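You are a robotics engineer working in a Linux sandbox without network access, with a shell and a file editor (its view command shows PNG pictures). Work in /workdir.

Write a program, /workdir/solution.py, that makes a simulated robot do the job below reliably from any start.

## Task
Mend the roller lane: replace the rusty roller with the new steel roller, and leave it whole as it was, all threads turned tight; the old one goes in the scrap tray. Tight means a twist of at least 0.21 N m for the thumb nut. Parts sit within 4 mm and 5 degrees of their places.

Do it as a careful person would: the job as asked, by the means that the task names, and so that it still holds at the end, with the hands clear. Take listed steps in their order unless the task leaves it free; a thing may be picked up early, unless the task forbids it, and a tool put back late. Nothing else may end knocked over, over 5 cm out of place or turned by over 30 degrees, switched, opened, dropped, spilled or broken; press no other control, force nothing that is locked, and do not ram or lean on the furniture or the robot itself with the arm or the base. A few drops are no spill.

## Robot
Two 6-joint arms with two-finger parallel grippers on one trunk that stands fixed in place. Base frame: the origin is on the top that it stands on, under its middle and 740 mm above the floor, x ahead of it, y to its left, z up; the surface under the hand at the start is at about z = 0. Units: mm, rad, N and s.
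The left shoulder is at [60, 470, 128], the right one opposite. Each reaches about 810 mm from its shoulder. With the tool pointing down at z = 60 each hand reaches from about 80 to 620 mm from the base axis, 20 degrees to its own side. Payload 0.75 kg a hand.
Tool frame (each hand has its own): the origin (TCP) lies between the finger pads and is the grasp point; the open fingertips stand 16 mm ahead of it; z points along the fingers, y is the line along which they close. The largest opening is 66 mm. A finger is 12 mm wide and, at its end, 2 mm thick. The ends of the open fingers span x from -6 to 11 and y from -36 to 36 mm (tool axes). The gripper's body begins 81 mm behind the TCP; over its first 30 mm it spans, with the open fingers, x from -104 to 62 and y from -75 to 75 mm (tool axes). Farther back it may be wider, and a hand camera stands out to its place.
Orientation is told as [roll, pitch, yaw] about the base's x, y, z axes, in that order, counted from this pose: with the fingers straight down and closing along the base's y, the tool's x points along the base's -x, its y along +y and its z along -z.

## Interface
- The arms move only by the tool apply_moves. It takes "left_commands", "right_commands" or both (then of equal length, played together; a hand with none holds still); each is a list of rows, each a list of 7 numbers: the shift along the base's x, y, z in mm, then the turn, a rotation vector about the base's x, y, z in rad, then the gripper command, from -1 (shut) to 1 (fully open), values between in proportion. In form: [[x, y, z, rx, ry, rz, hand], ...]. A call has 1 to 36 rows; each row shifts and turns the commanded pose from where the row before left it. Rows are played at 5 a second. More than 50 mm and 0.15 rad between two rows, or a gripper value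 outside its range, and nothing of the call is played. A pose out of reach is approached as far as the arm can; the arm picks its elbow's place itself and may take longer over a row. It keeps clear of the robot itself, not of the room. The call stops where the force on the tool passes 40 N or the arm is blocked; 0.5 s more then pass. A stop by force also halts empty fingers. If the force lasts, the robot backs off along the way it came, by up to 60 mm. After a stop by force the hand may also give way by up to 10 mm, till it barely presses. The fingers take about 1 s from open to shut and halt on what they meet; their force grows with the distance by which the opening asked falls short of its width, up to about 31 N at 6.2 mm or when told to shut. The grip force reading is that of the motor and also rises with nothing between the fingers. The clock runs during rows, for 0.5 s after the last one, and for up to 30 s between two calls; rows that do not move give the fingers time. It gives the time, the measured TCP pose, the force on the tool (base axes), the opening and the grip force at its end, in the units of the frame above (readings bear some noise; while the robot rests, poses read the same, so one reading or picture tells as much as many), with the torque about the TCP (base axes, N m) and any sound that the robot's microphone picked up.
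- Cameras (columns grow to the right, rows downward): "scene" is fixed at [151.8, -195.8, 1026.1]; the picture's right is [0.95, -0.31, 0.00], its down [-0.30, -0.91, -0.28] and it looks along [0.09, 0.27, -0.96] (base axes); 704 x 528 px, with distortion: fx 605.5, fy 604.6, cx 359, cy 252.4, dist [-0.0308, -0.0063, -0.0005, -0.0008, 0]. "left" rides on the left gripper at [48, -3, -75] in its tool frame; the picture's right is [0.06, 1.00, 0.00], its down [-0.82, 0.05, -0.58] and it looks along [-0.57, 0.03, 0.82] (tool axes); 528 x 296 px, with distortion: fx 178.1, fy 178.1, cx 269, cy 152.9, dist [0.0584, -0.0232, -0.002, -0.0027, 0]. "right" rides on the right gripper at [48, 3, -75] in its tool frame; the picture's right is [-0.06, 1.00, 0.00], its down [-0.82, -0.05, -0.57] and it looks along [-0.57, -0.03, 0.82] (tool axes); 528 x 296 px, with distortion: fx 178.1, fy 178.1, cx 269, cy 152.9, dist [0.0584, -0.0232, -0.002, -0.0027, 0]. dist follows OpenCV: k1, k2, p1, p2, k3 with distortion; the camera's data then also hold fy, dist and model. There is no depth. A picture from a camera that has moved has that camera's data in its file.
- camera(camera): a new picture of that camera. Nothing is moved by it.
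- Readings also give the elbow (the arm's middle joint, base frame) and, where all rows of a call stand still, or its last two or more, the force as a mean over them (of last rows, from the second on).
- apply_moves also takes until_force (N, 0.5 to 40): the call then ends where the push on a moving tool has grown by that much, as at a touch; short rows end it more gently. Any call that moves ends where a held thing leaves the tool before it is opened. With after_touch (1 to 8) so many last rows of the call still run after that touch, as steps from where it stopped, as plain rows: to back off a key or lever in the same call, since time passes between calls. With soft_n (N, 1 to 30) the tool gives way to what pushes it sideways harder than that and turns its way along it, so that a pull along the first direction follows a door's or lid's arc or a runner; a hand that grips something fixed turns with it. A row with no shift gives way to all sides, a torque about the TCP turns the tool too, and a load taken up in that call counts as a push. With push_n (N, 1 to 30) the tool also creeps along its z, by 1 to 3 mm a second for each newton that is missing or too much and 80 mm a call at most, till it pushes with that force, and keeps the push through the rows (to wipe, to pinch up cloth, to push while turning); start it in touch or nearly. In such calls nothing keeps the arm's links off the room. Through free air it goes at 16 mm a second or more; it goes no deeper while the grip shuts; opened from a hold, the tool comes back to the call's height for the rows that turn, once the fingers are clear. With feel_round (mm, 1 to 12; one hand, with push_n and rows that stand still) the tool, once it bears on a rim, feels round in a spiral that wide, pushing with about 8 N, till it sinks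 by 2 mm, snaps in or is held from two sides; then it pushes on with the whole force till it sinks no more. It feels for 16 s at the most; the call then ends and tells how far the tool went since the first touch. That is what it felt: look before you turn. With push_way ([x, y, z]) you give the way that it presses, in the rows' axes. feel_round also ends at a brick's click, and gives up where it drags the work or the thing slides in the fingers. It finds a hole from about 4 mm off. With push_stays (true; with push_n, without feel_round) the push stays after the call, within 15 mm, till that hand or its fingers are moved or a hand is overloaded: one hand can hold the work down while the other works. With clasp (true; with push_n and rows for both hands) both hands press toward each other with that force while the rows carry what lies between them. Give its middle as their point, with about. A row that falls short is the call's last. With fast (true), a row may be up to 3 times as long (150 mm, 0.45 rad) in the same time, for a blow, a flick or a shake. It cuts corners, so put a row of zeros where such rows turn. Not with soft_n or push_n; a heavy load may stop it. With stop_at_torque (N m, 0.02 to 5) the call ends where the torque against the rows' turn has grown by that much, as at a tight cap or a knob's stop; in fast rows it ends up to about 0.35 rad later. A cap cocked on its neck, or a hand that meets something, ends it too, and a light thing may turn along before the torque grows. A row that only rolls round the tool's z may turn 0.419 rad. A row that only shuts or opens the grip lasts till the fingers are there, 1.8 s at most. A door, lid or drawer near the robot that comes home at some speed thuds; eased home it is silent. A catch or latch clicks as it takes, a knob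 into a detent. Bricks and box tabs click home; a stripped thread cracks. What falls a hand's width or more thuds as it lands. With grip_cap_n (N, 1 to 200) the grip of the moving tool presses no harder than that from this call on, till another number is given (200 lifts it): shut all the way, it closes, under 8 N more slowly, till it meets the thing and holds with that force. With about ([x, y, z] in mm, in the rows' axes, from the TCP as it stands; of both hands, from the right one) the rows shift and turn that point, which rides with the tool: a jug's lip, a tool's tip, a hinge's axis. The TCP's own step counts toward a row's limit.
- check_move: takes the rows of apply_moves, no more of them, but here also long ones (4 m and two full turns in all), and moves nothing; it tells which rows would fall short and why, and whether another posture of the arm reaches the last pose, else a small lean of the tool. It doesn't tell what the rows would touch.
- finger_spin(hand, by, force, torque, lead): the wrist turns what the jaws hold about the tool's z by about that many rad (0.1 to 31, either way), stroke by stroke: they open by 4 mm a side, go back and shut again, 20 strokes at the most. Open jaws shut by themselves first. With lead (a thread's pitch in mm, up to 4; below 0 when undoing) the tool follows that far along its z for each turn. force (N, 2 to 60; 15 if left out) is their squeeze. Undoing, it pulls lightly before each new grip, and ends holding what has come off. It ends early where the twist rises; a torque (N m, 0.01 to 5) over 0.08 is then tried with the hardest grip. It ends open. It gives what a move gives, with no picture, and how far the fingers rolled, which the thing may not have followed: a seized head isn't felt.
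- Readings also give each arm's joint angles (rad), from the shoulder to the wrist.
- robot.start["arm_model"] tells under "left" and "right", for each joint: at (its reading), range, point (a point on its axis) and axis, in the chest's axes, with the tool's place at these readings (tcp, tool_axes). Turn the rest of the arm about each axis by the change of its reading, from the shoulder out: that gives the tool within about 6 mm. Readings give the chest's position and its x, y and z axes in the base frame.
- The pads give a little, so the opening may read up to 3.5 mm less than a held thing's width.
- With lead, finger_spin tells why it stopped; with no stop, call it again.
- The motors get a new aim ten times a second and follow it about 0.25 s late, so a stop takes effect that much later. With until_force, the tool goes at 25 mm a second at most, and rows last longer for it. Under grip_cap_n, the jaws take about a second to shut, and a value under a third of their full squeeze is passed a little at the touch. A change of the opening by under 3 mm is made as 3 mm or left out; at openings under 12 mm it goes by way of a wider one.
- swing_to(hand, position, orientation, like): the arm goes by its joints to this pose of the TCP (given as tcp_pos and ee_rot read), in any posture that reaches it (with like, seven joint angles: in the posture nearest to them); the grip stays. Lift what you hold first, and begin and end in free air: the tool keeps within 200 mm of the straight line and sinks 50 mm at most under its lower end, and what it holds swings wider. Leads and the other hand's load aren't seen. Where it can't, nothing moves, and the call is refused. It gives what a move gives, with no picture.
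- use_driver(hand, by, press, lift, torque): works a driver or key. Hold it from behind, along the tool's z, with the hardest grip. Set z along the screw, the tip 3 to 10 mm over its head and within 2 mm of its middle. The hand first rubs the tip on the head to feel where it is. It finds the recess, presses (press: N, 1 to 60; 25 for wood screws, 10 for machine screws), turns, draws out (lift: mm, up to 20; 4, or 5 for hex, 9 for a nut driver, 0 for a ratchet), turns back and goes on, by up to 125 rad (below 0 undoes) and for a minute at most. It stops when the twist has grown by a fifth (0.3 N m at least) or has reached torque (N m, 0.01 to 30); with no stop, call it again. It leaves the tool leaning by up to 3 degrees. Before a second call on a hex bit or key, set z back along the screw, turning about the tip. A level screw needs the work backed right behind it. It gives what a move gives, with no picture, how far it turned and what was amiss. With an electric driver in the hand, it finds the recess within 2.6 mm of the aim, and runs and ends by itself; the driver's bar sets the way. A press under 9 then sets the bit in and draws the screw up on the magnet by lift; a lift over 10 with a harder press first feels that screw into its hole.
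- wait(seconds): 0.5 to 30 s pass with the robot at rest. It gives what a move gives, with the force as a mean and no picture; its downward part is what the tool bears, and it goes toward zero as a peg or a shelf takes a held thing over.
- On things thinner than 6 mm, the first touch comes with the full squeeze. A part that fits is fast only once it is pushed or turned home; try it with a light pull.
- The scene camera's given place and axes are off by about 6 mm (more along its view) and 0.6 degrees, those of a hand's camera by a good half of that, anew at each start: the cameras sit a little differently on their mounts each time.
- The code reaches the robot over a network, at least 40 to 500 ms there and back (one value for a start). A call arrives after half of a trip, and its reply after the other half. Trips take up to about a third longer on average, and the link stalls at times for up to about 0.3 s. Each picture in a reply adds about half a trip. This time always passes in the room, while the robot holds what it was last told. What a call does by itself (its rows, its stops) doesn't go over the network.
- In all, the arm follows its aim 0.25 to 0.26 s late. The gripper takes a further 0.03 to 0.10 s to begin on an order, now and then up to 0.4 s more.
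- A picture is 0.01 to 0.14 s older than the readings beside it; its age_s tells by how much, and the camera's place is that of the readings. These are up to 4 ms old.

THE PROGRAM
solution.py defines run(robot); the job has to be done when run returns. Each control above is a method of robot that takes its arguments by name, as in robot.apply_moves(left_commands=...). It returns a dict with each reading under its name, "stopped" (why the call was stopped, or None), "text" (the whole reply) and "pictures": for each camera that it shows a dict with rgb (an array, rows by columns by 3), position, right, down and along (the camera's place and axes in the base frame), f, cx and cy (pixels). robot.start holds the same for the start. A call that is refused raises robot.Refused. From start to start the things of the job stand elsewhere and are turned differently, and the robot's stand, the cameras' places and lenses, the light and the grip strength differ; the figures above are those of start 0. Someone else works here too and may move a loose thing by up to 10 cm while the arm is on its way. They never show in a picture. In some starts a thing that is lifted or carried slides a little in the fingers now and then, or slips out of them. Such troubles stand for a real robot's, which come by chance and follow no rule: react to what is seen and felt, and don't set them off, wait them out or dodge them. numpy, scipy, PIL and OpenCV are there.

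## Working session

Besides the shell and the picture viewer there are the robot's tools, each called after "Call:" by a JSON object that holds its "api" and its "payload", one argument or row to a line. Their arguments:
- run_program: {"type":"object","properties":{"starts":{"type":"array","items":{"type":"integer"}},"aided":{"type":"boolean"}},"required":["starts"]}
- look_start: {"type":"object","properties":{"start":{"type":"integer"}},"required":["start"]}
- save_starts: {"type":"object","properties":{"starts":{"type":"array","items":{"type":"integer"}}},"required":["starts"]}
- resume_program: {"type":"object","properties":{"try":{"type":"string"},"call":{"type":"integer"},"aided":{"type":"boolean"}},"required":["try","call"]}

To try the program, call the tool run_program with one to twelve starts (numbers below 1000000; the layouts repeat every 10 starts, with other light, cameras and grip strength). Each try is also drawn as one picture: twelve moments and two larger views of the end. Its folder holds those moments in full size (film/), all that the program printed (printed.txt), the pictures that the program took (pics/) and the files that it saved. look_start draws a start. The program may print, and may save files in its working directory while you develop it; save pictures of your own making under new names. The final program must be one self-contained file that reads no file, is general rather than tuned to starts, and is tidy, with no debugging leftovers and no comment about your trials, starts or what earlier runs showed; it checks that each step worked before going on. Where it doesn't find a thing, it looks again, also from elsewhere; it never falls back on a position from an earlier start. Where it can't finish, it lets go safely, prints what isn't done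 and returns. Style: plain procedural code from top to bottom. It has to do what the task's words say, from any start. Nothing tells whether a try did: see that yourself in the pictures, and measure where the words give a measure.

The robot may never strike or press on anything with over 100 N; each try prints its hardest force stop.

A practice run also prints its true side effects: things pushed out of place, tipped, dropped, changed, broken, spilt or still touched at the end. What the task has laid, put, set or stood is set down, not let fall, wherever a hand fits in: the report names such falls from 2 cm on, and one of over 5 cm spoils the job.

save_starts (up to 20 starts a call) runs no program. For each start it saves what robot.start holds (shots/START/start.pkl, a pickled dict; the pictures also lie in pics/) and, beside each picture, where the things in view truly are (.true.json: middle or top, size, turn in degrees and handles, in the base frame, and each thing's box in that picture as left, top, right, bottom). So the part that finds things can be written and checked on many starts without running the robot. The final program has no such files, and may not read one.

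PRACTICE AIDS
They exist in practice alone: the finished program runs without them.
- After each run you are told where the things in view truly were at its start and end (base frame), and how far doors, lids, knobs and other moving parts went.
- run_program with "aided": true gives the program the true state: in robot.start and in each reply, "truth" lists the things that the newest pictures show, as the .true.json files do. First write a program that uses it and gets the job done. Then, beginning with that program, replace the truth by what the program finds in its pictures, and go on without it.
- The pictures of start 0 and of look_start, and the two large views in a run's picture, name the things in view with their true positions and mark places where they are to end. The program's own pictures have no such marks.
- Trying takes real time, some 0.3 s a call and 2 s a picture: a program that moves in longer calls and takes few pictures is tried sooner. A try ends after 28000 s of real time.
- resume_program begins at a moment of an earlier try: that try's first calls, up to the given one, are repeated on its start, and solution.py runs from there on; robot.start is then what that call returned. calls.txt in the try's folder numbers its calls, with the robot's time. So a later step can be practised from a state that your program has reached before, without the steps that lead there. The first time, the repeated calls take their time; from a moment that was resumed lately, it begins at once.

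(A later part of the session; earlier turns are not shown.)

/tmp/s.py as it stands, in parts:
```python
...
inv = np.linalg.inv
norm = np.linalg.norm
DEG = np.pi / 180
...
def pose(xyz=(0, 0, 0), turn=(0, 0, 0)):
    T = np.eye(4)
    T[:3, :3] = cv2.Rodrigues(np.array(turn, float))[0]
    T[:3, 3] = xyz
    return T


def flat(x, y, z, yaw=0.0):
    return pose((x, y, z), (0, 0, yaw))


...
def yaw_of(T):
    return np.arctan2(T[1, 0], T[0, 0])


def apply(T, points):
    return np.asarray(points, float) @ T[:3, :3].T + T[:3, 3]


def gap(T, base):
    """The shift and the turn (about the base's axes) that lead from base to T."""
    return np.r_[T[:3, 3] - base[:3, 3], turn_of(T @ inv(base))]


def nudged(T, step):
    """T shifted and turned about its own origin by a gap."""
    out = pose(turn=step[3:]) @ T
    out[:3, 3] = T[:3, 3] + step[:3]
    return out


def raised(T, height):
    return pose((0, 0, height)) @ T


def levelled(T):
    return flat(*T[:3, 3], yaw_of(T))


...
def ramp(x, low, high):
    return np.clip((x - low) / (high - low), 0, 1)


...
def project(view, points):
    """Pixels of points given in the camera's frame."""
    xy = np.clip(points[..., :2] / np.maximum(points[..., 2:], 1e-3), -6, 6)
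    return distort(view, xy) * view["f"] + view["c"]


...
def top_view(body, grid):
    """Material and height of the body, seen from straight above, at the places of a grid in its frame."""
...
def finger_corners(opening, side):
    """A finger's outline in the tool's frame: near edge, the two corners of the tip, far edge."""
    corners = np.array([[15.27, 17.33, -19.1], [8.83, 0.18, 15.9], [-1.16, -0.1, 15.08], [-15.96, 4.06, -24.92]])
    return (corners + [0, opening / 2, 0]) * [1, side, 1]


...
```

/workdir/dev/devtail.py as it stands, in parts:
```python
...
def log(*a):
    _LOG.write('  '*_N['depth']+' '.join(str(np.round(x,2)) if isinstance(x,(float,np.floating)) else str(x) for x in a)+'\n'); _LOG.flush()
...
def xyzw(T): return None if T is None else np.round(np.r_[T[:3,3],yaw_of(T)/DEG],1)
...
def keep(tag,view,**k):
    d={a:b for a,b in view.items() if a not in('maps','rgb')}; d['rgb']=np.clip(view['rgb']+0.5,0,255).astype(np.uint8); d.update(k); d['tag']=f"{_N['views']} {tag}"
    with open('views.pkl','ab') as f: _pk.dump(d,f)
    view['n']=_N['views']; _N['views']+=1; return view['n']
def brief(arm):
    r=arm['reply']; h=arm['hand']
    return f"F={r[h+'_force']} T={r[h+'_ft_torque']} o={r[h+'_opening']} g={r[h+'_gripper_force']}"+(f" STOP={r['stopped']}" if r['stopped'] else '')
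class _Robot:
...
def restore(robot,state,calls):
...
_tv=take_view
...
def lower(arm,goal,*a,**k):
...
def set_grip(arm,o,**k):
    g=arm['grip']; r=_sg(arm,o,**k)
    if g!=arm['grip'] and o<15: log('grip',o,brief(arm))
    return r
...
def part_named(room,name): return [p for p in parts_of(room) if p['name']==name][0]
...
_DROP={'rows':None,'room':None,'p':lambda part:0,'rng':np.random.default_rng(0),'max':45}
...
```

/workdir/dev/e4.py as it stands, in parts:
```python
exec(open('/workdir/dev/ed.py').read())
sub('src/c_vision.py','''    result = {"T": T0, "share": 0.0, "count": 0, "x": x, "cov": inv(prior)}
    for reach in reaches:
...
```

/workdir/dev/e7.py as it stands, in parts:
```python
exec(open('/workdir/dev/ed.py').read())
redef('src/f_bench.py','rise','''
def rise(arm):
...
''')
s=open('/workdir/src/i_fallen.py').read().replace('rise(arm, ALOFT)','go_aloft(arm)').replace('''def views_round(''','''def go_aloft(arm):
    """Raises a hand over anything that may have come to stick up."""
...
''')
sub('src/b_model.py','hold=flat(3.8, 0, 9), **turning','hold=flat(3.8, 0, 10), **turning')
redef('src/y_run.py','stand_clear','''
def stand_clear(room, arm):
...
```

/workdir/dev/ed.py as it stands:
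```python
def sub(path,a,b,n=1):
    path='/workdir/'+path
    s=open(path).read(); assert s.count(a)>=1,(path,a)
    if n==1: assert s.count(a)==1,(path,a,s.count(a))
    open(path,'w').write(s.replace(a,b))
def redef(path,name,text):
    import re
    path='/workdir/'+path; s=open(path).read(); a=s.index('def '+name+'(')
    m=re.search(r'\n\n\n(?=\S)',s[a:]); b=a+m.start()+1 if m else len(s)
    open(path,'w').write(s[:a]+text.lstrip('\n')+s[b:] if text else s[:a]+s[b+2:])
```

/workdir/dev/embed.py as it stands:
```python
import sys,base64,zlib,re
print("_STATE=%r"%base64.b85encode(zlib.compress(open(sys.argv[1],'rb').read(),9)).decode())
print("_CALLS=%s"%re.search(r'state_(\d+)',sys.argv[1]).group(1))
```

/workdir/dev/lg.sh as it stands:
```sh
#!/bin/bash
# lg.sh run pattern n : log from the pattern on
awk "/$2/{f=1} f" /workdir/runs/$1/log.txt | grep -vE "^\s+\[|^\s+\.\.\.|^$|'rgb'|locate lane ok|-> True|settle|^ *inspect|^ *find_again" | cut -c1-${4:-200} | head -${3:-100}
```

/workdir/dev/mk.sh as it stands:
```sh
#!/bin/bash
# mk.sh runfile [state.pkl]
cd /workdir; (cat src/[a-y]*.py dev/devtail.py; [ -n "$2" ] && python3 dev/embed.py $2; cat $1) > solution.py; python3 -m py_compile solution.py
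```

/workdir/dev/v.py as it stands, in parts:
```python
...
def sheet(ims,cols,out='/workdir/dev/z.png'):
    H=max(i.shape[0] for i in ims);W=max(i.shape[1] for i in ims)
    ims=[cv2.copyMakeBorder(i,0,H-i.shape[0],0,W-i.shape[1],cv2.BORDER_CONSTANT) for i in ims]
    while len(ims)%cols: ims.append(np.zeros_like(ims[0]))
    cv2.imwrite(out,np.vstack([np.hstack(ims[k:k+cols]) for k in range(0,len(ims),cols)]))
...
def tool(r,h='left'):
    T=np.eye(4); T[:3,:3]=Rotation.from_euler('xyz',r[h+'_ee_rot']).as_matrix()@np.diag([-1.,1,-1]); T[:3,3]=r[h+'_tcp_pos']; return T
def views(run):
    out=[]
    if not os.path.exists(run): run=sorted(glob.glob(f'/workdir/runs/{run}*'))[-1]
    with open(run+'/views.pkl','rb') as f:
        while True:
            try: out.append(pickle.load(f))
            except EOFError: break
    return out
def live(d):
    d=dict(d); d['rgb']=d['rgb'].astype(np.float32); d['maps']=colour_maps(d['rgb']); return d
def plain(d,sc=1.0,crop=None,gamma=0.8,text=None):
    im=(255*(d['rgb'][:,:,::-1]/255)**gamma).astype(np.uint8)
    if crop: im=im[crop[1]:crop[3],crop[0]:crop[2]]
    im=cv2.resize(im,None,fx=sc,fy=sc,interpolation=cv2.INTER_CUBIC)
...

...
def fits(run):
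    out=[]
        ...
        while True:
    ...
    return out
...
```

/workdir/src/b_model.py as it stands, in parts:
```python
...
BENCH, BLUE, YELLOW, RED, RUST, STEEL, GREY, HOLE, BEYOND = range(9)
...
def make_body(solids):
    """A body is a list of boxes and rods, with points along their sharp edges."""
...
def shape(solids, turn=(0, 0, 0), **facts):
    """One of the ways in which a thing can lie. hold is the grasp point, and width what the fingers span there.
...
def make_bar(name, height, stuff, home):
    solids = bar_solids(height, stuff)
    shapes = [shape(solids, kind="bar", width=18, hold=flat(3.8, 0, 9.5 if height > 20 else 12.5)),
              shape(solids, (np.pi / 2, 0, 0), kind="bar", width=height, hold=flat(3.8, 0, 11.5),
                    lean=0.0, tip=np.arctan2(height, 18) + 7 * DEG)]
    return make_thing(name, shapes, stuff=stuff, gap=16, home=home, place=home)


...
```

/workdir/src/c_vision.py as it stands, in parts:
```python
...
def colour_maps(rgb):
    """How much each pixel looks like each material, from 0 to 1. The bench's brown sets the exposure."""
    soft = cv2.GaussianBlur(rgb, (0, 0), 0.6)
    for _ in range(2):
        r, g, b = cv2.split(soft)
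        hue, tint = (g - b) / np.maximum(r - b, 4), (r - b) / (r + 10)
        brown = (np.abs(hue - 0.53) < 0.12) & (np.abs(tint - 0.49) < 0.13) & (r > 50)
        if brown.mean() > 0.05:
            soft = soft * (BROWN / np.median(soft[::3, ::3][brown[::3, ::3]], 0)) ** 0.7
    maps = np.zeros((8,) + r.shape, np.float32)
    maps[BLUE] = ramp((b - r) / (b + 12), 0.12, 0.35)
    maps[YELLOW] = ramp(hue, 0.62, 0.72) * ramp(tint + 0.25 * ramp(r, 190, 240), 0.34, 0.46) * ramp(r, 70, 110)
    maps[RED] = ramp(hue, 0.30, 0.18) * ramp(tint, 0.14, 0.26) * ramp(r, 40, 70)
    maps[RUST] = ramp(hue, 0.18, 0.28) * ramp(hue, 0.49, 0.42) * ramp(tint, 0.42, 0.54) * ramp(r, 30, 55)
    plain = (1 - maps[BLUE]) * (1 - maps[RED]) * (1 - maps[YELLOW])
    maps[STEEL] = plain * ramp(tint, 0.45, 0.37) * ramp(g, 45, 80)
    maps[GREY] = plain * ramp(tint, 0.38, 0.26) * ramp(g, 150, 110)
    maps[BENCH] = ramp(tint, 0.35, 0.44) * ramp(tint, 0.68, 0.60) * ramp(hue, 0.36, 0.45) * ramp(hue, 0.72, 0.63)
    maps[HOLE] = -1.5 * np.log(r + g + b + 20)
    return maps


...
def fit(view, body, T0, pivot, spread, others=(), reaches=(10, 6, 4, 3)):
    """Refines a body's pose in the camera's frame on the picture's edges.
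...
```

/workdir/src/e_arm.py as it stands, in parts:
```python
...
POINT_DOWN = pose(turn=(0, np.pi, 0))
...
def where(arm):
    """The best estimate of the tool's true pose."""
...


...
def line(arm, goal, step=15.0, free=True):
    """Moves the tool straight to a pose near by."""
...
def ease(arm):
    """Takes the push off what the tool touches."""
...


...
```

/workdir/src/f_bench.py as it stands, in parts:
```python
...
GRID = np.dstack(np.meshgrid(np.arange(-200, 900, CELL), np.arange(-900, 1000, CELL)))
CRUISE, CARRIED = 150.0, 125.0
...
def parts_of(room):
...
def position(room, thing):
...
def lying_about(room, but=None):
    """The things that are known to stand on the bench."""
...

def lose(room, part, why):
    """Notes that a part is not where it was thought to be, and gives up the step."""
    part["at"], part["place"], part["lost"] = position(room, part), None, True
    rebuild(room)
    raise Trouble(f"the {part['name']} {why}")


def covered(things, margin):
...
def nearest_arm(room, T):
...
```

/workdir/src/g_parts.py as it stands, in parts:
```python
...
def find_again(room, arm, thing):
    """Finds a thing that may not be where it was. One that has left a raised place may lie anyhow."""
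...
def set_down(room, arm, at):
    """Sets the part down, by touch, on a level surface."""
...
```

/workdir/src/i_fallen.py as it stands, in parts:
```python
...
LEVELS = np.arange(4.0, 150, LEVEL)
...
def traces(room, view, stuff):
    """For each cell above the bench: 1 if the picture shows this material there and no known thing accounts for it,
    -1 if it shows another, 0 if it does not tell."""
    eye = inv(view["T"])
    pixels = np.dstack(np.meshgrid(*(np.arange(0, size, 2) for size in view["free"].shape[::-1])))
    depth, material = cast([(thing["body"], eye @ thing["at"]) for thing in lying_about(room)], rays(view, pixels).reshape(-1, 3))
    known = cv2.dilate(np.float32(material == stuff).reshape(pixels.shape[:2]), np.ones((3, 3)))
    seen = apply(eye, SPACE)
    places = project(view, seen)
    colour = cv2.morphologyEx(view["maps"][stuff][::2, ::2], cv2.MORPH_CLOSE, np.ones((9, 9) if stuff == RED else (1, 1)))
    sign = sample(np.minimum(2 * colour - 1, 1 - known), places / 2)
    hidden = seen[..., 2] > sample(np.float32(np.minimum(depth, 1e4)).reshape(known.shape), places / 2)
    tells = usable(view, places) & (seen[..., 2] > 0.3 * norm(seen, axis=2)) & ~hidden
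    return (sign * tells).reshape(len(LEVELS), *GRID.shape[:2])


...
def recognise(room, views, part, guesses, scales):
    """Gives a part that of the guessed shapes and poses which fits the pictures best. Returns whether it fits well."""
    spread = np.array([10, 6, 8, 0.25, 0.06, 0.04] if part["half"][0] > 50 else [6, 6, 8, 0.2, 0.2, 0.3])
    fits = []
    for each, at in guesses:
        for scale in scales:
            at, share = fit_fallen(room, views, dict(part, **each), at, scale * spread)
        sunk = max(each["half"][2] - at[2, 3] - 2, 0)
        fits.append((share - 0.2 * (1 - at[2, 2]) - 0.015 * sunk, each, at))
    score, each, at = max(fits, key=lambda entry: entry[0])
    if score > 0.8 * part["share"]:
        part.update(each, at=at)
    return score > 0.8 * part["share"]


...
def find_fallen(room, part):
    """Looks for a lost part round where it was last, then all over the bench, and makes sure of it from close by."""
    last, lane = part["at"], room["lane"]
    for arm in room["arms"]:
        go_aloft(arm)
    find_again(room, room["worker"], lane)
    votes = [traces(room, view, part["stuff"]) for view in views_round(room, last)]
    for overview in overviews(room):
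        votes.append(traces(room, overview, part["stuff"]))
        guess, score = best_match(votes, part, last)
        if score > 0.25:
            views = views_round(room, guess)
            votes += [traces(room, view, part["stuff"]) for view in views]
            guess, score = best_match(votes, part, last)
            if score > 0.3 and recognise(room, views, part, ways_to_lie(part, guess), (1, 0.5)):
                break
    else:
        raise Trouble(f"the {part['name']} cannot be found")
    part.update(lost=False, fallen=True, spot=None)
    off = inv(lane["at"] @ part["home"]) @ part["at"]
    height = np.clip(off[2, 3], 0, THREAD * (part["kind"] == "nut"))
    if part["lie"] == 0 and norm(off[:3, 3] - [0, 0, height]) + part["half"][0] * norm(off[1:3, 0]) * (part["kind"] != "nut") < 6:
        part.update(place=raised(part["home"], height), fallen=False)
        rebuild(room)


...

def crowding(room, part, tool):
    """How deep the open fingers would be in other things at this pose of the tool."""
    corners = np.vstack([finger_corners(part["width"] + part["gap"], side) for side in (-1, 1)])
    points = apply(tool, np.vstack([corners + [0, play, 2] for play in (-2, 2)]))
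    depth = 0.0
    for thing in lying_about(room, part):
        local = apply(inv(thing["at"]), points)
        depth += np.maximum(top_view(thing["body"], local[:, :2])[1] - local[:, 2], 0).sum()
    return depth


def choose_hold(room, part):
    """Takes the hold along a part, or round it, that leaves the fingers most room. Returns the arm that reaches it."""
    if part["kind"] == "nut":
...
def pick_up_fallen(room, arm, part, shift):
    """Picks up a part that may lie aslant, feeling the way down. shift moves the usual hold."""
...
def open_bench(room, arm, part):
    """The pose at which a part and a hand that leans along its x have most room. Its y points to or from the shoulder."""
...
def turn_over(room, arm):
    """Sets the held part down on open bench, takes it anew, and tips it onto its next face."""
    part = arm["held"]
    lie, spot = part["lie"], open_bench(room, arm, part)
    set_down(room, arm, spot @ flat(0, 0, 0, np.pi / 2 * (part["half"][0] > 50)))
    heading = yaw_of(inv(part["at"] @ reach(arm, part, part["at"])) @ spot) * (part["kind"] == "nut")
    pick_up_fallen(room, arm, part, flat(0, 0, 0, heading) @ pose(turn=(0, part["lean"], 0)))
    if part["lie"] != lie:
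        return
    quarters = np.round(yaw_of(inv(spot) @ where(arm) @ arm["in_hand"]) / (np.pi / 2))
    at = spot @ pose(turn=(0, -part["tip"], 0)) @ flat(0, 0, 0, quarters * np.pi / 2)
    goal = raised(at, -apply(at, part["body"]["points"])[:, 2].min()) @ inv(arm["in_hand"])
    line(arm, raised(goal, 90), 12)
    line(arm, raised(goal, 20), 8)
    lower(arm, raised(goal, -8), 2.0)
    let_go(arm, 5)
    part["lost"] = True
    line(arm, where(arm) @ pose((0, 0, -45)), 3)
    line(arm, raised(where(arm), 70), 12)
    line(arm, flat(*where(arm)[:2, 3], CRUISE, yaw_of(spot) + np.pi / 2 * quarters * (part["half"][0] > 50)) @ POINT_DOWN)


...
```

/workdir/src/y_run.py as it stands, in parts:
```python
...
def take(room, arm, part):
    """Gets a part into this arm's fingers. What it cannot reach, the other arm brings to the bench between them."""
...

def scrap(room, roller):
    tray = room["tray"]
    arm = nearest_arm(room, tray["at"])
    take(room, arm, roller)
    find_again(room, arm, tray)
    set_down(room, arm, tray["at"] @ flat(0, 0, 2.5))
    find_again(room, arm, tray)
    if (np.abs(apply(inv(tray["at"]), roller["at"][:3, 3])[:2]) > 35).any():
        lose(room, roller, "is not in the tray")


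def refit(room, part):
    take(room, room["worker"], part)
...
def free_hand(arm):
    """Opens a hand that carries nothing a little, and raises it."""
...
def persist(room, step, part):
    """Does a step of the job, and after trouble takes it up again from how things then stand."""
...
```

```bash
cd /workdir && python3 - <<'E'
import sys; sys.path.insert(0,'dev')
from ed import *
sub('src/b_model.py','''hold=flat(3.8, 0, 11.5),
                    lean=0.0, tip=np.arctan2(height, 18) + 7 * DEG)]''','''hold=flat(3.8, 0, 13.5),
                    lean=0.0, tip=min(np.arctan2(height, 18) + 7 * DEG, 56 * DEG))]''')
sub('src/i_fallen.py','''    part["lost"] = True
    line(arm, where(arm) @ pose((0, 0, -45)), 3)
''','''    part["lost"] = True
    line(arm, nudged(where(arm), np.r_[-45 * where(arm)[:2, 2], 10, 0, 0, 0]), 3)
''')
sub('src/i_fallen.py','''"""Sets the held part down on open bench, takes it anew, and tips it onto its next face."""''',
'''"""Sets the held part down on open bench, takes it anew, and tips it onto its next face.

    The gripper's body keeps the rail from being tipped past its balance, so the leaving finger pushes it over.
    """''')
redef('src/i_fallen.py','crowding','''
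def crowding(room, part, tool):
    """How deep the open fingers and the gripper's body would be in other things at this pose of the tool."""
    outline = [[x, y, -81] for x in np.linspace(-104, 62, 9) for y in np.linspace(-75, 75, 9)]
    for side in (-1, 1):
        a, b, c, d = finger_corners(part["width"] + part["gap"] + 4, side)
        outline += [tip + share * (back - tip) for tip, back in ((b, a), (c, d), (c, a)) for share in np.linspace(0, 2.5, 8)]
    points, depth = apply(tool, np.array(outline) + [0, 0, 2]), 0.0
    for thing in lying_about(room, part):
        local = apply(inv(thing["at"]), points)
        depth += np.maximum(top_view(thing["body"], local[:, :2])[1] - local[:, 2], 0).sum()
    return depth
''')
sub('src/i_fallen.py','''    spread = np.array([10, 6, 8, 0.25, 0.06, 0.04] if part["half"][0] > 50 else [6, 6, 8, 0.2, 0.2, 0.3])
''','''    rolling = 1e-4 if part["kind"] == "roller" else 0.25
    spread = np.array([10, 6, 8, rolling, 0.06, 0.04] if part["half"][0] > 50 else [6, 6, 8, 0.2, 0.2, 0.3])
''')
sub('src/i_fallen.py','''    return (sign * tells).reshape(len(LEVELS), *GRID.shape[:2])
''','''    return (sign * tells).reshape(len(LEVELS), *GRID.shape[:2]) * ~covered([room["tray"]] * (stuff == RED), 25)
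''')
sub('src/i_fallen.py','''    part.update(lost=False, fallen=True, spot=None)
''','''    part.update(lost=False, fallen=not scrapped(room, part), spot=None)
''')
sub('src/f_bench.py','''def lose(room, part, why):''','''def scrapped(room, part):
    """Whether this is the rusty roller, and it lies on the tray's floor."""
    return part is room["rusty"] and (np.abs(apply(inv(room["tray"]["at"]), position(room, part)[:3, 3])) < [40, 40, 9]).all()


def lose(room, part, why):''')
redef('src/y_run.py','scrap','''
def scrap(room, roller):
    tray = room["tray"]
    arm = nearest_arm(room, tray["at"])
    if not scrapped(room, roller):
        take(room, arm, roller)
        find_again(room, arm, tray)
        set_down(room, arm, tray["at"] @ flat(0, 0, 2.5))
    find_again(room, arm, tray)
    if not scrapped(room, roller):
        lose(room, roller, "is not in the tray")
''')
E
cat > dev/x15.py <<'E'
def run(robot):
    robot=_Robot(robot); room=restore(robot,_STATE,_CALLS); _DROP['room']=room
    part=part_named(room,room['part'])
    for p in parts_of(room):
        if 'guide rail' in p['name']:
            p['shapes']=make_bar('x',26,YELLOW,None)['shapes']; p['tip']=p['shapes'][1]['tip']
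    persist(room,lambda room,part:None,part)
    print('done',part['lie'],xyzw(part['at']))
E
dev/mk.sh dev/x15.py runs/026_start33/state_883.pkl; sed -n '883,884p' runs/026_start33/calls.txt | cut -c1-200
```

```text
883 1294.2 s apply_moves
884 1296.7 s apply_moves
```

Call:
{"api": "resume_program", "payload": {
  "try": "026_start33",
  "call": 883,
  "aided": true
}}

```text
start 33: the program crashed; ended at 2105 s after 340 calls; force stops 0; side effects: none; picture: runs/027_start33/film.png
truly, at the start (base frame, mm): roller lane frame middle [275.0, 218.0, 51.0], turned -77.0 degrees; steel roller middle [245.0, 352.0, 45.0], turned -77.0 degrees; steel roller middle [257.0, 298.0, 45.0], turned -77.0 degrees; steel roller middle [269.0, 245.0, 45.0], turned -77.0 degrees; steel roller middle [255.0, -76.0, 30.0], turned -90.0 degrees; steel roller middle [294.0, 138.0, 45.0], turned -77.0 degrees; steel roller middle [306.0, 84.0, 45.0], turned -77.0 degrees; keeper bar middle [192.0, 199.0, 56.0], turned -77.0 degrees; guide rail middle [192.0, 199.0, 75.0], turned -77.0 degrees; keeper bar middle [359.0, 237.0, 56.0], turned -77.0 degrees; guide rail middle [359.0, 237.0, 75.0], turned -77.0 degrees; thumb nut middle [192.0, 199.0, 96.0], turned -77.0 degrees; thumb nut middle [359.0, 237.0, 96.0], turned -77.0 degrees; rusty roller middle [281.0, 191.0, 45.0], turned -77.0 degrees; scrap tray top [223.0, -178.0, 4.0], turned -95.0 degrees; scrap tray middle [223.0, -178.0, 18.0], turned -95.0 degrees
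truly, at the end (base frame, mm): roller lane frame middle [275.0, 218.0, 51.0], turned -77.0 degrees; steel roller middle [245.0, 352.0, 45.0], turned -77.0 degrees; steel roller middle [257.0, 298.0, 45.0], turned -77.0 degrees; steel roller middle [269.0, 244.0, 45.0], turned -77.0 degrees; steel roller middle [281.0, 191.0, 45.0], turned 103.0 degrees; steel roller middle [294.0, 137.0, 45.0], turned -77.0 degrees; steel roller middle [306.0, 83.0, 45.0], turned -77.0 degrees; keeper bar middle [192.0, 198.0, 56.0], turned -77.0 degrees; guide rail middle [413.0, 500.0, 9.0], turned 6.0 degrees; keeper bar middle [359.0, 236.0, 56.0], turned -77.0 degrees; guide rail middle [359.0, 237.0, 75.0], turned -77.0 degrees; thumb nut middle [-12.0, 188.0, 8.0], turned 33.0 degrees; thumb nut middle [548.0, 434.0, 8.0], turned 100.0 degrees; rusty roller middle [218.0, -177.0, 20.0], turned -95.0 degrees; scrap tray top [223.0, -177.0, 4.0], turned -95.0 degrees
Trouble: the near guide rail cannot be found.
Trouble: the near guide rail cannot be found.
Trouble: the near guide rail cannot be found.
Trouble: the near guide rail cannot be found.
Trouble: the near guide rail cannot be found.
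Trouble: the near guide rail cannot be found.
Trouble: the near guide rail cannot be found.
Traceback (most recent call last):
  File "solution.py", line 2085, in run
    persist(room,lambda room,part:None,part)
    ~~~~~~~^^^^^^^^^^^^^^^^^^^^^^^^^^^^^^^^^
  File "solution.py", line 2019, in persist
    room['step']=room.get('step',-1)+1; checkpoint(room,f"before {room['step']} {part['name']}"); return _per(room,step,part)
                                                                                                         ~~~~^^^^^^^^^^^^^^^^
  File "solution.py", line 1853, in persist
    raise Trouble("it did not work in seven attempts")
<run_path>.Trouble: it did not work in seven attempts
```

```bash
cd /workdir && dev/lg.sh 027_start33 "CHECKPOINT" 70 300 | grep -vE "locate lane FAILED|search lane"
```

```text
CHECKPOINT 884 before 12 near guide rail t 1295.5 cpu 1
CHECKPOINT 884 put_right near guide rail t 1295.5 cpu 1
put_right near guide rail [c884]
  CHECKPOINT 884 turn_over t 1295.5 cpu 1
  turn_over left [c884]
    open_bench left near guide rail [c884]
     -> [397.7 511.5   9.  -83. ]
    set_down left [397.7 511.5   9.    7. ] [c884]
      v0 hold ok 1.00/127 [ 0.8  0.1  0.5 -0.2 -0.7 -0. ]
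      lower 43.4(1.0,1.3):3 40.2(0.6,1.2):2 37.4(0.5,1.4):1 35.1(0.3,1.1):1 32.0(0.0,0.7):2 28.2(0.8,0.7):2 25.1(0.3,0.8):2 22.4(0.1,0.7):1 19.5(1.0,1.0):2 16.0(0.8,0.9):2 14.0(0.6,0.7):3 12.1(1.3,0.8):10 12.0(1.3,0.8):15
      v1 locate near guide rail ok 1.00/131 at [403.4 513.7  56.4   6.5] corr [-0.3  0.  -1.1 -0.1  0.2 -0.1] thing [0.6 0.2 0.  0.1]
    pick_up_fallen left near guide rail [0. 0. 0. 0.] [c904]
      v2 recognise True lie 1 [398. 513.  11.   0.   0.   7.] TRUE ([411.0, 518.0, 9.0], 6.0, 90)
        shares {0: 0.0, 1: 0.85}
      v3 recognise True lie 1 [397. 513.  11.  -0.   0.   7.] TRUE ([411.0, 518.0, 9.0], 6.0, 90)
        shares {0: 0.0, 1: 0.9}
      lower 28.6(-0.0,-0.3):3 25.5(-0.3,-0.3):3 22.8(0.2,-0.4):3 20.5(-0.3,-0.2):4 18.2(0.3,-0.2):4 16.0(-0.8,-0.3):3 13.6(-0.4,-0.3):4 11.7(-0.7,-0.2):3 8.6(-0.8,0.1):3 6.2(-0.5,-0.1):3 3.8(-0.8,0.1):4 1.1(-0.1,-0.2):4 -0.5(-0.8,-0.1):3
      grip 0 F=[0.0, -0.2, 4.2] T=[0.08, 0.18, 0.06] o=25.6 g=32.5
      lift left near guide rail 150.0 [c926]
        v4 hold ok 0.93/119 [-1.1  0.   1.6 -0.  -0.5  0. ]
    lower 25.3(0.1,-0.8):3 23.2(-0.3,-0.6):2 21.8(-0.5,-1.1):2 19.8(-0.5,-1.2):2 18.2(-0.9,-1.5):3 16.1(-0.8,-1.5):2 13.9(-0.8,-1.2):2 12.4(-0.8,-1.5):2 9.5(-0.9,-1.9):2 8.1(-1.1,-1.7):2 7.0(-0.6,-1.9):3 6.5(-0.1,-1.9):6 6.2(-0.1,-1.7):8
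  find_fallen near guide rail [c949]
    views_round [397.1 508.6  15.7   6.7] [c953]
    match 5 [873. 568.  69.  -0.  -0.  91.] 0.21
    match 6 [407. 507.   4.   0.  -0.   6.] 0.31
    views_round [407.3 507.1   3.6   6.4] [c966]
    match 10 [869. 605.  76.   0.  -0.  90.] 0.23
    match 11 [411. 507.   3.   0.   0.   7.] 0.32
    views_round [410.9 507.5   3.4   6.9] [c976]
    match 15 [859. 600.  84.   0.   0.  87.] 0.23
    match 16 [812. 563. 140.  -0.  -0.  88.] 0.24
    match 17 [813. 564. 140.   0.  -0.  87.] 0.25
    match 18 [813. 565. 140.   0.  -0.  87.] 0.24
    match 19 [813. 564. 140.   0.  -0.  88.] 0.24
    match 20 [813. 565. 140.   0.   0.  87.] 0.24
    match 21 [812. 564. 140.   0.  -0.  88.] 0.24
  TROUBLE find_fallen the near guide rail cannot be found
TROUBLE put_right the near guide rail cannot be found
CHECKPOINT 999 put_right near guide rail t 1503.6 cpu 13
put_right near guide rail [c999]
  find_fallen near guide rail [c999]
    views_round [397.1 508.6  15.7   6.7] [c1001]
    match 5 [877. 608.  68.   0.  -0.  92.] 0.23
    match 6 [878. 611.  68.   0.  -0.  92.] 0.23
    match 7 [878. 619.  68.   0.  -0.  92.] 0.23
    match 8 [741. 100. 135.   0.   4. -87.] 0.09
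    match 9 [737.  99. 139.   0.  -3.  94.] 0.09
    match 10 [814. 554. 148.   0.   0.  92.] 0.17
    match 11 [413. 508.   7.   0.   1.   6.] 0.15
    match 12 [412. 506.   4.   0.   0.   6.] 0.15
    match 13 [736.  99. 140.   0.  -3.  94.] 0.1
  TROUBLE find_fallen the near guide rail cannot be found
TROUBLE put_right the near guide rail cannot be found
CHECKPOINT 1031 put_right near guide rail t 1589.1 cpu 21
put_right near guide rail [c1031]
  find_fallen near guide rail [c1031]
    views_round [397.1 508.6  15.7   6.7] [c1033]
    match 5 [878. 619.  68.   0.  -0.  92.] 0.22
    match 6 [878. 614.  69.  -0.  -0.  92.] 0.22
    match 7 [879. 616.  68.   0.  -0.  92.] 0.22
    match 8 [413. 507.   4.   0.   0.   6.] 0.24
    match 9 [393. 504.   5.  -0.   1.   7.] 0.26
    views_round [392.9 504.    5.2   7. ] [c1052]
```

```bash
cd /workdir && python3 - <<'E'
exec(open('dev/v.py').read())
V=views('027_start33')
print([v['tag'] for v in V[:16]])
sheet([plain(V[k],1.0) for k in (4,5,6,7,8,9,11,12,13)],3)
E
```

```text
['0 left', '1 left', '2 left', '3 left', '4 left', '5 left', '6 left', '7 left', '8 left', '9 left', '10 scene', '11 left', '12 left', '13 left', '14 left', '15 left']
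```

View /workdir/dev/z.png

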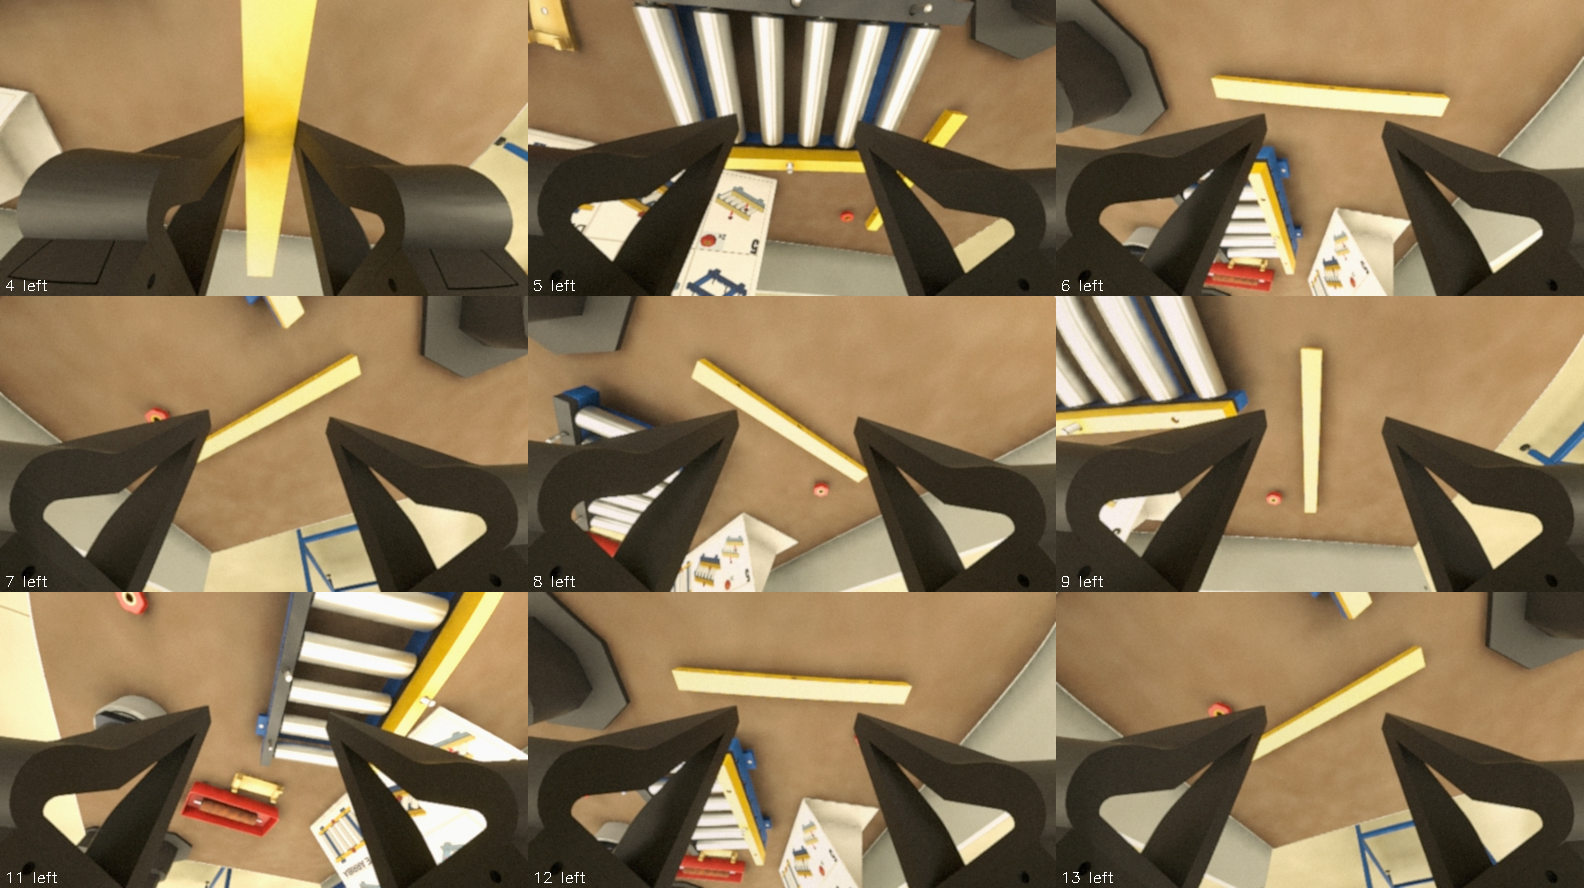

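```bash
cd /workdir && python3 - <<'E'
exec(open('dev/v.py').read())
V=views('027_start33'); W=views('026_start33')
for name,vs in (('027',[V[6],V[9],V[12]]),('026',[W[164],W[167],W[194],W[197]])):
    for v in vs:
        v=live(v); p=project(v,apply(inv(v['T']),np.array([[x,503+0.11*(x-403),18] for x in (330,400,470)] if name=='027' else [[x,(487 if v['n']<180 else 494)+0.11*(x-403),18] for x in (330,400,470)])))
        q=np.round(p).astype(int)
        print(name,v['tag'],[(v['rgb'][b,a].astype(int).tolist(),round(float(v['maps'][YELLOW][b,a]),2)) for a,b in q], np.median(v['rgb'][20:80,200:330].reshape(-1,3),0))
sheet([plain(V[6]),plain(W[164]),plain(V[9]),plain(W[167])],2)
E
```

```text
027 6 left [([250, 247, 177], 0.1), ([250, 246, 186], 0.0), ([250, 248, 193], 0.0)] [172. 130.  82.]
027 9 left [([250, 241, 169], 0.41), ([250, 239, 168], 0.46), ([250, 238, 168], 0.44)] [162. 122.  76.]
027 12 left [([243, 232, 167], 0.37), ([246, 236, 179], 0.16), ([248, 239, 184], 0.12)] [161. 123.  77.]
026 164 left [([250, 250, 172], 0.33), ([250, 250, 187], 0.0), ([250, 249, 186], 0.0)] [170. 128.  81.]
026 167 left [([250, 247, 140], 1.0), ([250, 247, 140], 1.0), ([250, 250, 142], 1.0)] [161. 121.  74.]
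026 194 left [([248, 237, 159], 1.0), ([250, 238, 169], 0.85), ([250, 241, 173], 0.74)] [156. 119.  74.]
026 197 left [([250, 248, 126], 1.0), ([250, 245, 127], 1.0), ([250, 245, 124], 1.0)] [144. 107.  65.]
```

View /workdir/dev/z.png

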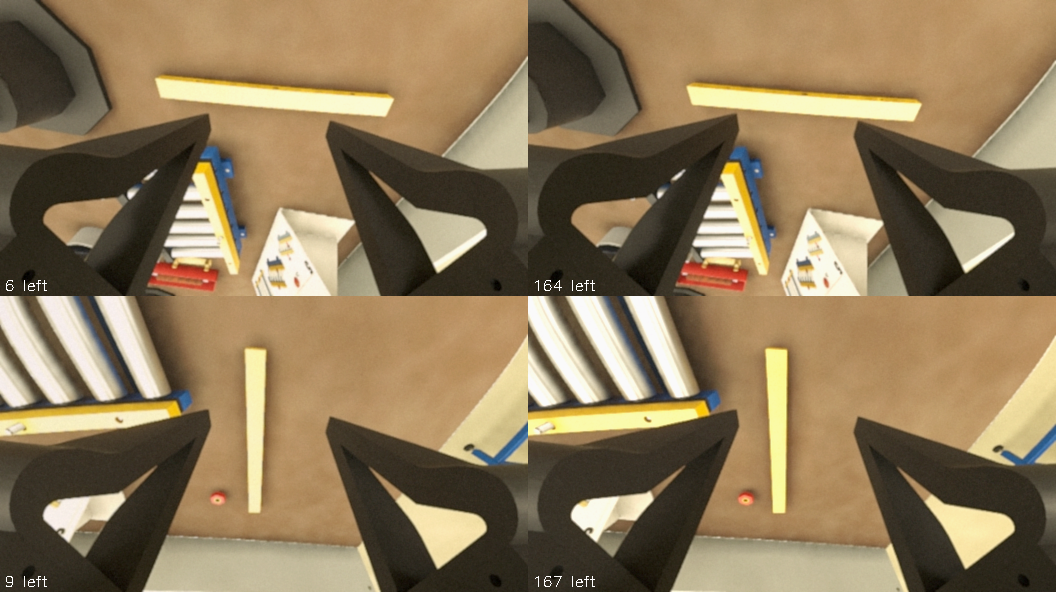

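```bash
cd /workdir && cat > dev/refit.py <<'E'
# replays saved fits with the current colour maps
exec(open('/workdir/dev/v.py').read())
for run in sys.argv[1:]:
    V=views(run); F=fits(run); rows=[]; L={}
    for n,sol,T0,piv,spread,others,reaches,r in F[::int(os.environ.get('STEP',2))]:
        if n is None or n>=len(V) or r['share']<0.3: continue
        if n not in L: L={n:live(V[n])}
        q=fit(L[n],make_body(sol),T0,piv,spread,[(make_body(s),T) for s,T in others],reaches)
        rows.append((n,len(sol),r['share'],q['share'],norm(gap(q['T'],r['T'])[:3])))
    a=np.array(rows); d=a[:,3]-a[:,2]
    print(run,len(a),'mean dshare %.4f'%d.mean(),'worse',[(int(x[0]),int(x[1]),round(x[2],2),round(x[3],2)) for x in a[d<-0.04]],'better',(d>0.04).sum(),'moved>0.7',[(int(x[0]),int(x[1]),round(x[4],1)) for x in a[a[:,4]>0.7]])
E
python3 - <<'E'
import sys; sys.path.insert(0,'/workdir/dev')
from ed import *
sub('src/c_vision.py','''    soft = cv2.GaussianBlur(rgb, (0, 0), 0.6)
''','''    soft = cv2.GaussianBlur(rgb, (0, 0), 0.6)
    clipped = ramp(soft[..., 0], 220, 242)
''')
sub('src/c_vision.py','''    maps[YELLOW] = ramp(hue, 0.62, 0.72) * ramp(tint + 0.25 * ramp(r, 190, 240), 0.34, 0.46) * ramp(r, 70, 110)
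''','''    glare = np.maximum(0.25 * ramp(r, 190, 240), 0.19 * clipped)
    maps[YELLOW] = ramp(hue, 0.62, 0.72) * ramp(tint + glare, 0.34, 0.46) * ramp(r, 70, 110)
''')
E
ls runs | tail -20 | tr '\n' ' '; (python3 dev/refit.py 026_start35 026_start31 027_start33 025_start20 025_start21 025_start22 > /tmp/a.txt &  python3 dev/refit.py 025_start23 025_start24 025_start25 025_start26 025_start27 025_start29 > /tmp/b.txt; wait); cat /tmp/a.txt /tmp/b.txt | sed 's/np.float64//g' | cut -c1-400
```

```text
021_start6 021_start7 021_start8 025_start20 025_start21 025_start22 025_start23 025_start24 025_start25 025_start26 025_start27 025_start28 025_start29 025_start4 025_start5 026_start30 026_start31 026_start33 026_start35 027_start33 026_start35 255 mean dshare -0.1045 worse [(31, 3, (0.82), (0.0)), (42, 3, (0.61), (0.57)), (40, 3, (0.73), (0.65)), (42, 3, (0.44), (0.39)), (40, 3, (0.33), (0.26)), (42, 3, (0.56), (0.48)), (42, 3, (0.73), (0.68)), (40, 3, (0.38), (0.3)), (42, 3, (0.32), (0.28)), (42, 3, (0.65), (0.54)), (44, 3, (0.86), (0.81)), (46, 3, (0.8), (0.0)), (52, 4, (1.0), (0.0)), (58, 4, (0.95), (0.0)), (75, 3, (0.88)
026_start31 112 mean dshare -0.0598 worse [(24, 3, (0.9), (0.0)), (30, 4, (0.99), (0.0)), (36, 4, (0.94), (0.0)), (50, 3, (0.85), (0.0)), (56, 4, (1.0), (0.0)), (71, 4, (0.63), (0.54)), (75, 4, (0.94), (0.0)), (81, 2, (0.98), (0.0)), (85, 2, (0.9), (0.84))] better 1 moved>0.7 [(30, 4, (0.7)), (36, 4, (0.8)), (56, 4, (0.7)), (81, 2, (0.7)), (144, 2, (0.8))]
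027_start33 32 mean dshare -0.0320 worse [(0, 4, (1.0), (0.0)), (4, 4, (0.93), (0.0)), (69, 48, (0.95), (0.91)), (93, 48, (1.0), (0.95))] better 8 moved>0.7 [(4, 4, (2.8))]
025_start20 102 mean dshare -0.1542 worse [(25, 3, (0.89), (0.0)), (31, 4, (0.99), (0.0)), (37, 4, (0.93), (0.0)), (52, 3, (0.84), (0.0)), (58, 4, (0.99), (0.0)), (64, 4, (0.92), (0.0)), (70, 2, (0.97), (0.0)), (78, 2, (0.94), (0.0)), (79, 2, (0.98), (0.0)), (85, 2, (0.88), (0.0)), (91, 2, (0.86), (0.0)), (98, 4, (0.94), (0.0)), (106, 4, (0.97), (0.0)), (113, 4, (0.95), (0.0)), (120, 4, (0.94), (0
025_start21 99 mean dshare -0.1538 worse [(24, 3, (0.89), (0.0)), (30, 4, (1.0), (0.0)), (36, 4, (0.92), (0.0)), (50, 3, (0.88), (0.0)), (56, 4, (1.0), (0.0)), (62, 4, (0.94), (0.0)), (68, 2, (0.96), (0.0)), (76, 2, (0.96), (0.0)), (77, 2, (1.0), (0.0)), (83, 2, (0.81), (0.0)), (89, 2, (0.53), (0.0)), (96, 4, (0.9), (0.0)), (103, 4, (0.96), (0.0)), (110, 4, (0.87), (0.0)), (117, 4, (0.99), (0.0)),
025_start22 100 mean dshare -0.2226 worse [(24, 3, (0.79), (0.0)), (30, 4, (0.95), (0.0)), (36, 4, (0.94), (0.0)), (50, 3, (0.86), (0.0)), (56, 4, (1.0), (0.0)), (62, 4, (0.94), (0.0)), (68, 2, (0.96), (0.0)), (76, 2, (0.92), (0.0)), (77, 2, (0.94), (0.0)), (79, 2, (0.43), (0.36)), (81, 2, (0.58), (0.54)), (83, 2, (0.74), (0.0)), (91, 2, (0.61), (0.0)), (92, 2, (0.85), (0.0)), (98, 4, (0.89), (0.0
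025_start23 100 mean dshare -0.1409 worse [(9, 1, (0.92), (0.87)), (24, 3, (0.86), (0.0)), (30, 4, (0.93), (0.0)), (36, 4, (0.94), (0.0)), (54, 3, (0.88), (0.0)), (60, 4, (1.0), (0.0)), (66, 4, (0.9), (0.0)), (72, 2, (0.96), (0.0)), (80, 2, (0.99), (0.0)), (81, 2, (0.97), (0.0)), (87, 2, (0.93), (0.0)), (94, 4, (0.95), (0.0)), (101, 4, (0.83), (0.0)), (108, 4, (0.92), (0.0)), (115, 4, (0.84), (0.0
025_start24 99 mean dshare -0.1457 worse [(26, 3, (0.93), (0.0)), (32, 4, (0.91), (0.0)), (38, 4, (0.9), (0.0)), (53, 3, (0.84), (0.0)), (59, 4, (0.97), (0.0)), (65, 4, (0.89), (0.0)), (71, 2, (0.95), (0.0)), (79, 2, (0.88), (0.0)), (80, 2, (0.79), (0.0)), (86, 2, (0.85), (0.0)), (93, 4, (0.95), (0.0)), (100, 4, (0.94), (0.0)), (107, 4, (0.86), (0.0)), (114, 4, (0.79), (0.0)), (121, 3, (0.89), (0.
025_start25 100 mean dshare -0.2290 worse [(24, 3, (0.89), (0.0)), (30, 4, (0.89), (0.0)), (36, 4, (0.89), (0.0)), (50, 3, (0.84), (0.0)), (56, 4, (0.97), (0.0)), (62, 4, (0.9), (0.0)), (68, 2, (0.88), (0.0)), (76, 2, (0.97), (0.0)), (77, 2, (0.99), (0.0)), (83, 2, (0.8), (0.0)), (94, 4, (0.86), (0.0)), (95, 4, (0.89), (0.0)), (96, 4, (0.89), (0.0)), (97, 4, (0.89), (0.0)), (98, 4, (0.9), (0.0)), 
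025_start26 99 mean dshare -0.2167 worse [(24, 3, (0.83), (0.0)), (30, 4, (0.97), (0.0)), (36, 4, (0.86), (0.0)), (50, 3, (0.89), (0.0)), (56, 4, (0.98), (0.0)), (62, 4, (0.88), (0.0)), (68, 2, (0.83), (0.0)), (76, 2, (0.99), (0.0)), (77, 2, (1.0), (0.0)), (83, 2, (0.72), (0.0)), (91, 2, (0.74), (0.0)), (92, 2, (0.99), (0.0)), (98, 4, (0.86), (0.0)), (99, 4, (0.85), (0.0)), (105, 4, (0.96), (0.0))
025_start27 96 mean dshare -0.2268 worse [(24, 3, (0.93), (0.0)), (30, 4, (0.98), (0.0)), (36, 4, (0.91), (0.0)), (50, 3, (0.87), (0.0)), (56, 4, (1.0), (0.0)), (62, 4, (0.92), (0.0)), (68, 2, (0.98), (0.0)), (76, 2, (0.99), (0.0)), (77, 2, (0.99), (0.0)), (85, 2, (0.9), (0.0)), (86, 2, (0.98), (0.0)), (92, 4, (0.86), (0.0)), (93, 4, (0.93), (0.0)), (99, 4, (0.96), (0.0)), (100, 4, (0.94), (0.0)),
025_start29 103 mean dshare -0.1432 worse [(12, 2, (0.62), (0.56)), (26, 3, (0.93), (0.0)), (32, 4, (0.99), (0.0)), (38, 4, (0.92), (0.0)), (53, 3, (0.88), (0.0)), (59, 4, (0.99), (0.0)), (65, 4, (0.91), (0.0)), (71, 2, (1.0), (0.0)), (79, 2, (0.94), (0.17)), (80, 2, (0.99), (0.0)), (86, 2, (0.65), (0.0)), (92, 2, (0.54), (0.0)), (99, 4, (0.82), (0.0)), (106, 4, (0.87), (0.0)), (113, 4, (0.95), (0
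```

```bash
cd /workdir && cat > dev/refit.py <<'E'
# replays saved fits with the colour maps of src_025 and the current ones
exec(open('/workdir/dev/v.py').read())
old={}; exec(''.join(open(f'/workdir/src_025/{n}.py').read() for n in('a_geom','b_model','c_vision')),old)
for run in sys.argv[1:]:
    V=views(run); F=fits(run); rows=[]; L={}
    for n,sol,T0,piv,spread,others,reaches,r in F[::int(os.environ.get('STEP',2))]:
        if n is None or n>=len(V) or r['share']<0.3: continue
        if n not in L:
            v=live(V[n]); L={n:(v,dict(v,maps=old['colour_maps'](v['rgb'])))}
        q,p=[fit(v,make_body(sol),T0,piv,spread,[(make_body(s),T) for s,T in others],reaches) for v in L[n]]
        rows.append((n,len(sol),p['share'],q['share'],norm(gap(q['T'],p['T'])[:3])))
    a=np.array(rows); d=a[:,3]-a[:,2]
    print(run,len(a),'mean dshare %.4f'%d.mean(),'worse',[(int(x[0]),int(x[1]),round(x[2],2),round(x[3],2)) for x in a[d<-0.04]],'better',(d>0.04).sum(),'moved>0.7',[(int(x[0]),int(x[1]),round(x[4],1)) for x in a[a[:,4]>0.7]])
E
(python3 dev/refit.py 026_start35 026_start31 027_start33 025_start20 025_start21 025_start22 > /tmp/a.txt &  python3 dev/refit.py 025_start23 025_start24 025_start25 025_start26 025_start27 025_start29 > /tmp/b.txt; wait); cat /tmp/a.txt /tmp/b.txt | sed 's/np.float64//g' | cut -c1-300
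```

```text
026_start35 255 mean dshare 0.0000 worse [] better 0 moved>0.7 []
026_start31 112 mean dshare 0.0000 worse [] better 0 moved>0.7 []
027_start33 32 mean dshare 0.0306 worse [] better 8 moved>0.7 []
025_start20 102 mean dshare -0.0000 worse [] better 0 moved>0.7 []
025_start21 99 mean dshare 0.0001 worse [] better 0 moved>0.7 []
025_start22 100 mean dshare -0.0001 worse [] better 0 moved>0.7 []
025_start23 100 mean dshare 0.0000 worse [] better 0 moved>0.7 []
025_start24 99 mean dshare 0.0000 worse [] better 0 moved>0.7 []
025_start25 100 mean dshare -0.0001 worse [] better 0 moved>0.7 []
025_start26 99 mean dshare 0.0000 worse [] better 0 moved>0.7 []
025_start27 96 mean dshare -0.0000 worse [] better 0 moved>0.7 []
025_start29 103 mean dshare -0.0003 worse [] better 0 moved>0.7 []
```

```bash
cd /workdir && cat > dev/x15.py <<'E'
def peek(room,arm,tag):
    v=_tv(room,dict(arm,held=None)); keep(tag,v); part=part_named(room,room['part'])
    tr=[(t['centre'],t['yaw'],t['tilt']) for t in _N['truth'] if t['name']=='guide rail' and t['centre'][2]<50]
    log('PEEK',tag,'tcp',where(arm)[:3,3],'tilt',np.arccos(-where(arm)[2,2])/DEG,brief(arm),tr)
def tip(room,arm,variant):
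    part = arm["held"]
    lie, spot = part["lie"], open_bench(room, arm, part)
    set_down(room, arm, spot @ flat(0, 0, 0, np.pi / 2))
    pick_up_fallen(room, arm, part, np.eye(4))
    quarters = np.round(yaw_of(inv(spot) @ where(arm) @ arm["in_hand"]) / (np.pi / 2))
    at = spot @ pose(turn=(0, -(variant['tip'] if lie else 42)*DEG, 0)) @ flat(0, 0, 0, quarters * np.pi / 2)
    goal = raised(at, -apply(at, part["body"]["points"])[:, 2].min()) @ inv(arm["in_hand"])
    line(arm, raised(goal, 90), 12)
    line(arm, raised(goal, 20), 8)
    lower(arm, raised(goal, -8), 2.0)
    peek(room,arm,'down')
    if variant['ease']: ease(arm)
    part["at"], arm["held"], part['lost'] = levelled(where(arm) @ arm["in_hand"]), None, True
    set_grip(arm, part["width"] + variant['gap'])
    peek(room,arm,'open')
    start=where(arm); u=-start[:2,2]/norm(start[:2,2])
    for d in (5,10,15,22):
        line(arm, nudged(start, np.r_[d*u, variant['rise']*d, 0, 0, 0]), 2.5, free=False)
        peek(room,arm,f'd{d}')
    line(arm, nudged(start, np.r_[45*u, 15, 0, 0, 0]), 5)
    line(arm, raised(where(arm), 70), 12)
    line(arm, flat(*where(arm)[:2, 3], CRUISE, yaw_of(spot) + np.pi / 2 * quarters) @ POINT_DOWN)
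def run(robot):
    robot=_Robot(robot); room=restore(robot,_STATE,_CALLS); _DROP['room']=room
    part=part_named(room,room['part']); arm=room['worker']
    part['shapes']=make_bar('x',26,YELLOW,None)['shapes']
    for variant in [dict(tip=56,ease=True,gap=5,rise=0.27),dict(tip=58,ease=False,gap=3.5,rise=0),dict(tip=58,ease=True,gap=3.5,rise=0),dict(tip=58,ease=False,gap=3.5,rise=0)]:
      try:
        log('VARIANT',variant,'lie',part['lie'])
        tip(room,arm,variant)
        find_fallen(room,part); print(variant,'->',part['lie'])
        pick_up_fallen(room,arm,part,np.eye(4))
      except Trouble as e:
        print(e); free_hand(arm); find_fallen(room,part); pick_up_fallen(room,arm,part,np.eye(4))
E
dev/mk.sh dev/x15.py runs/026_start33/state_883.pkl
```

```text
(no output)
```

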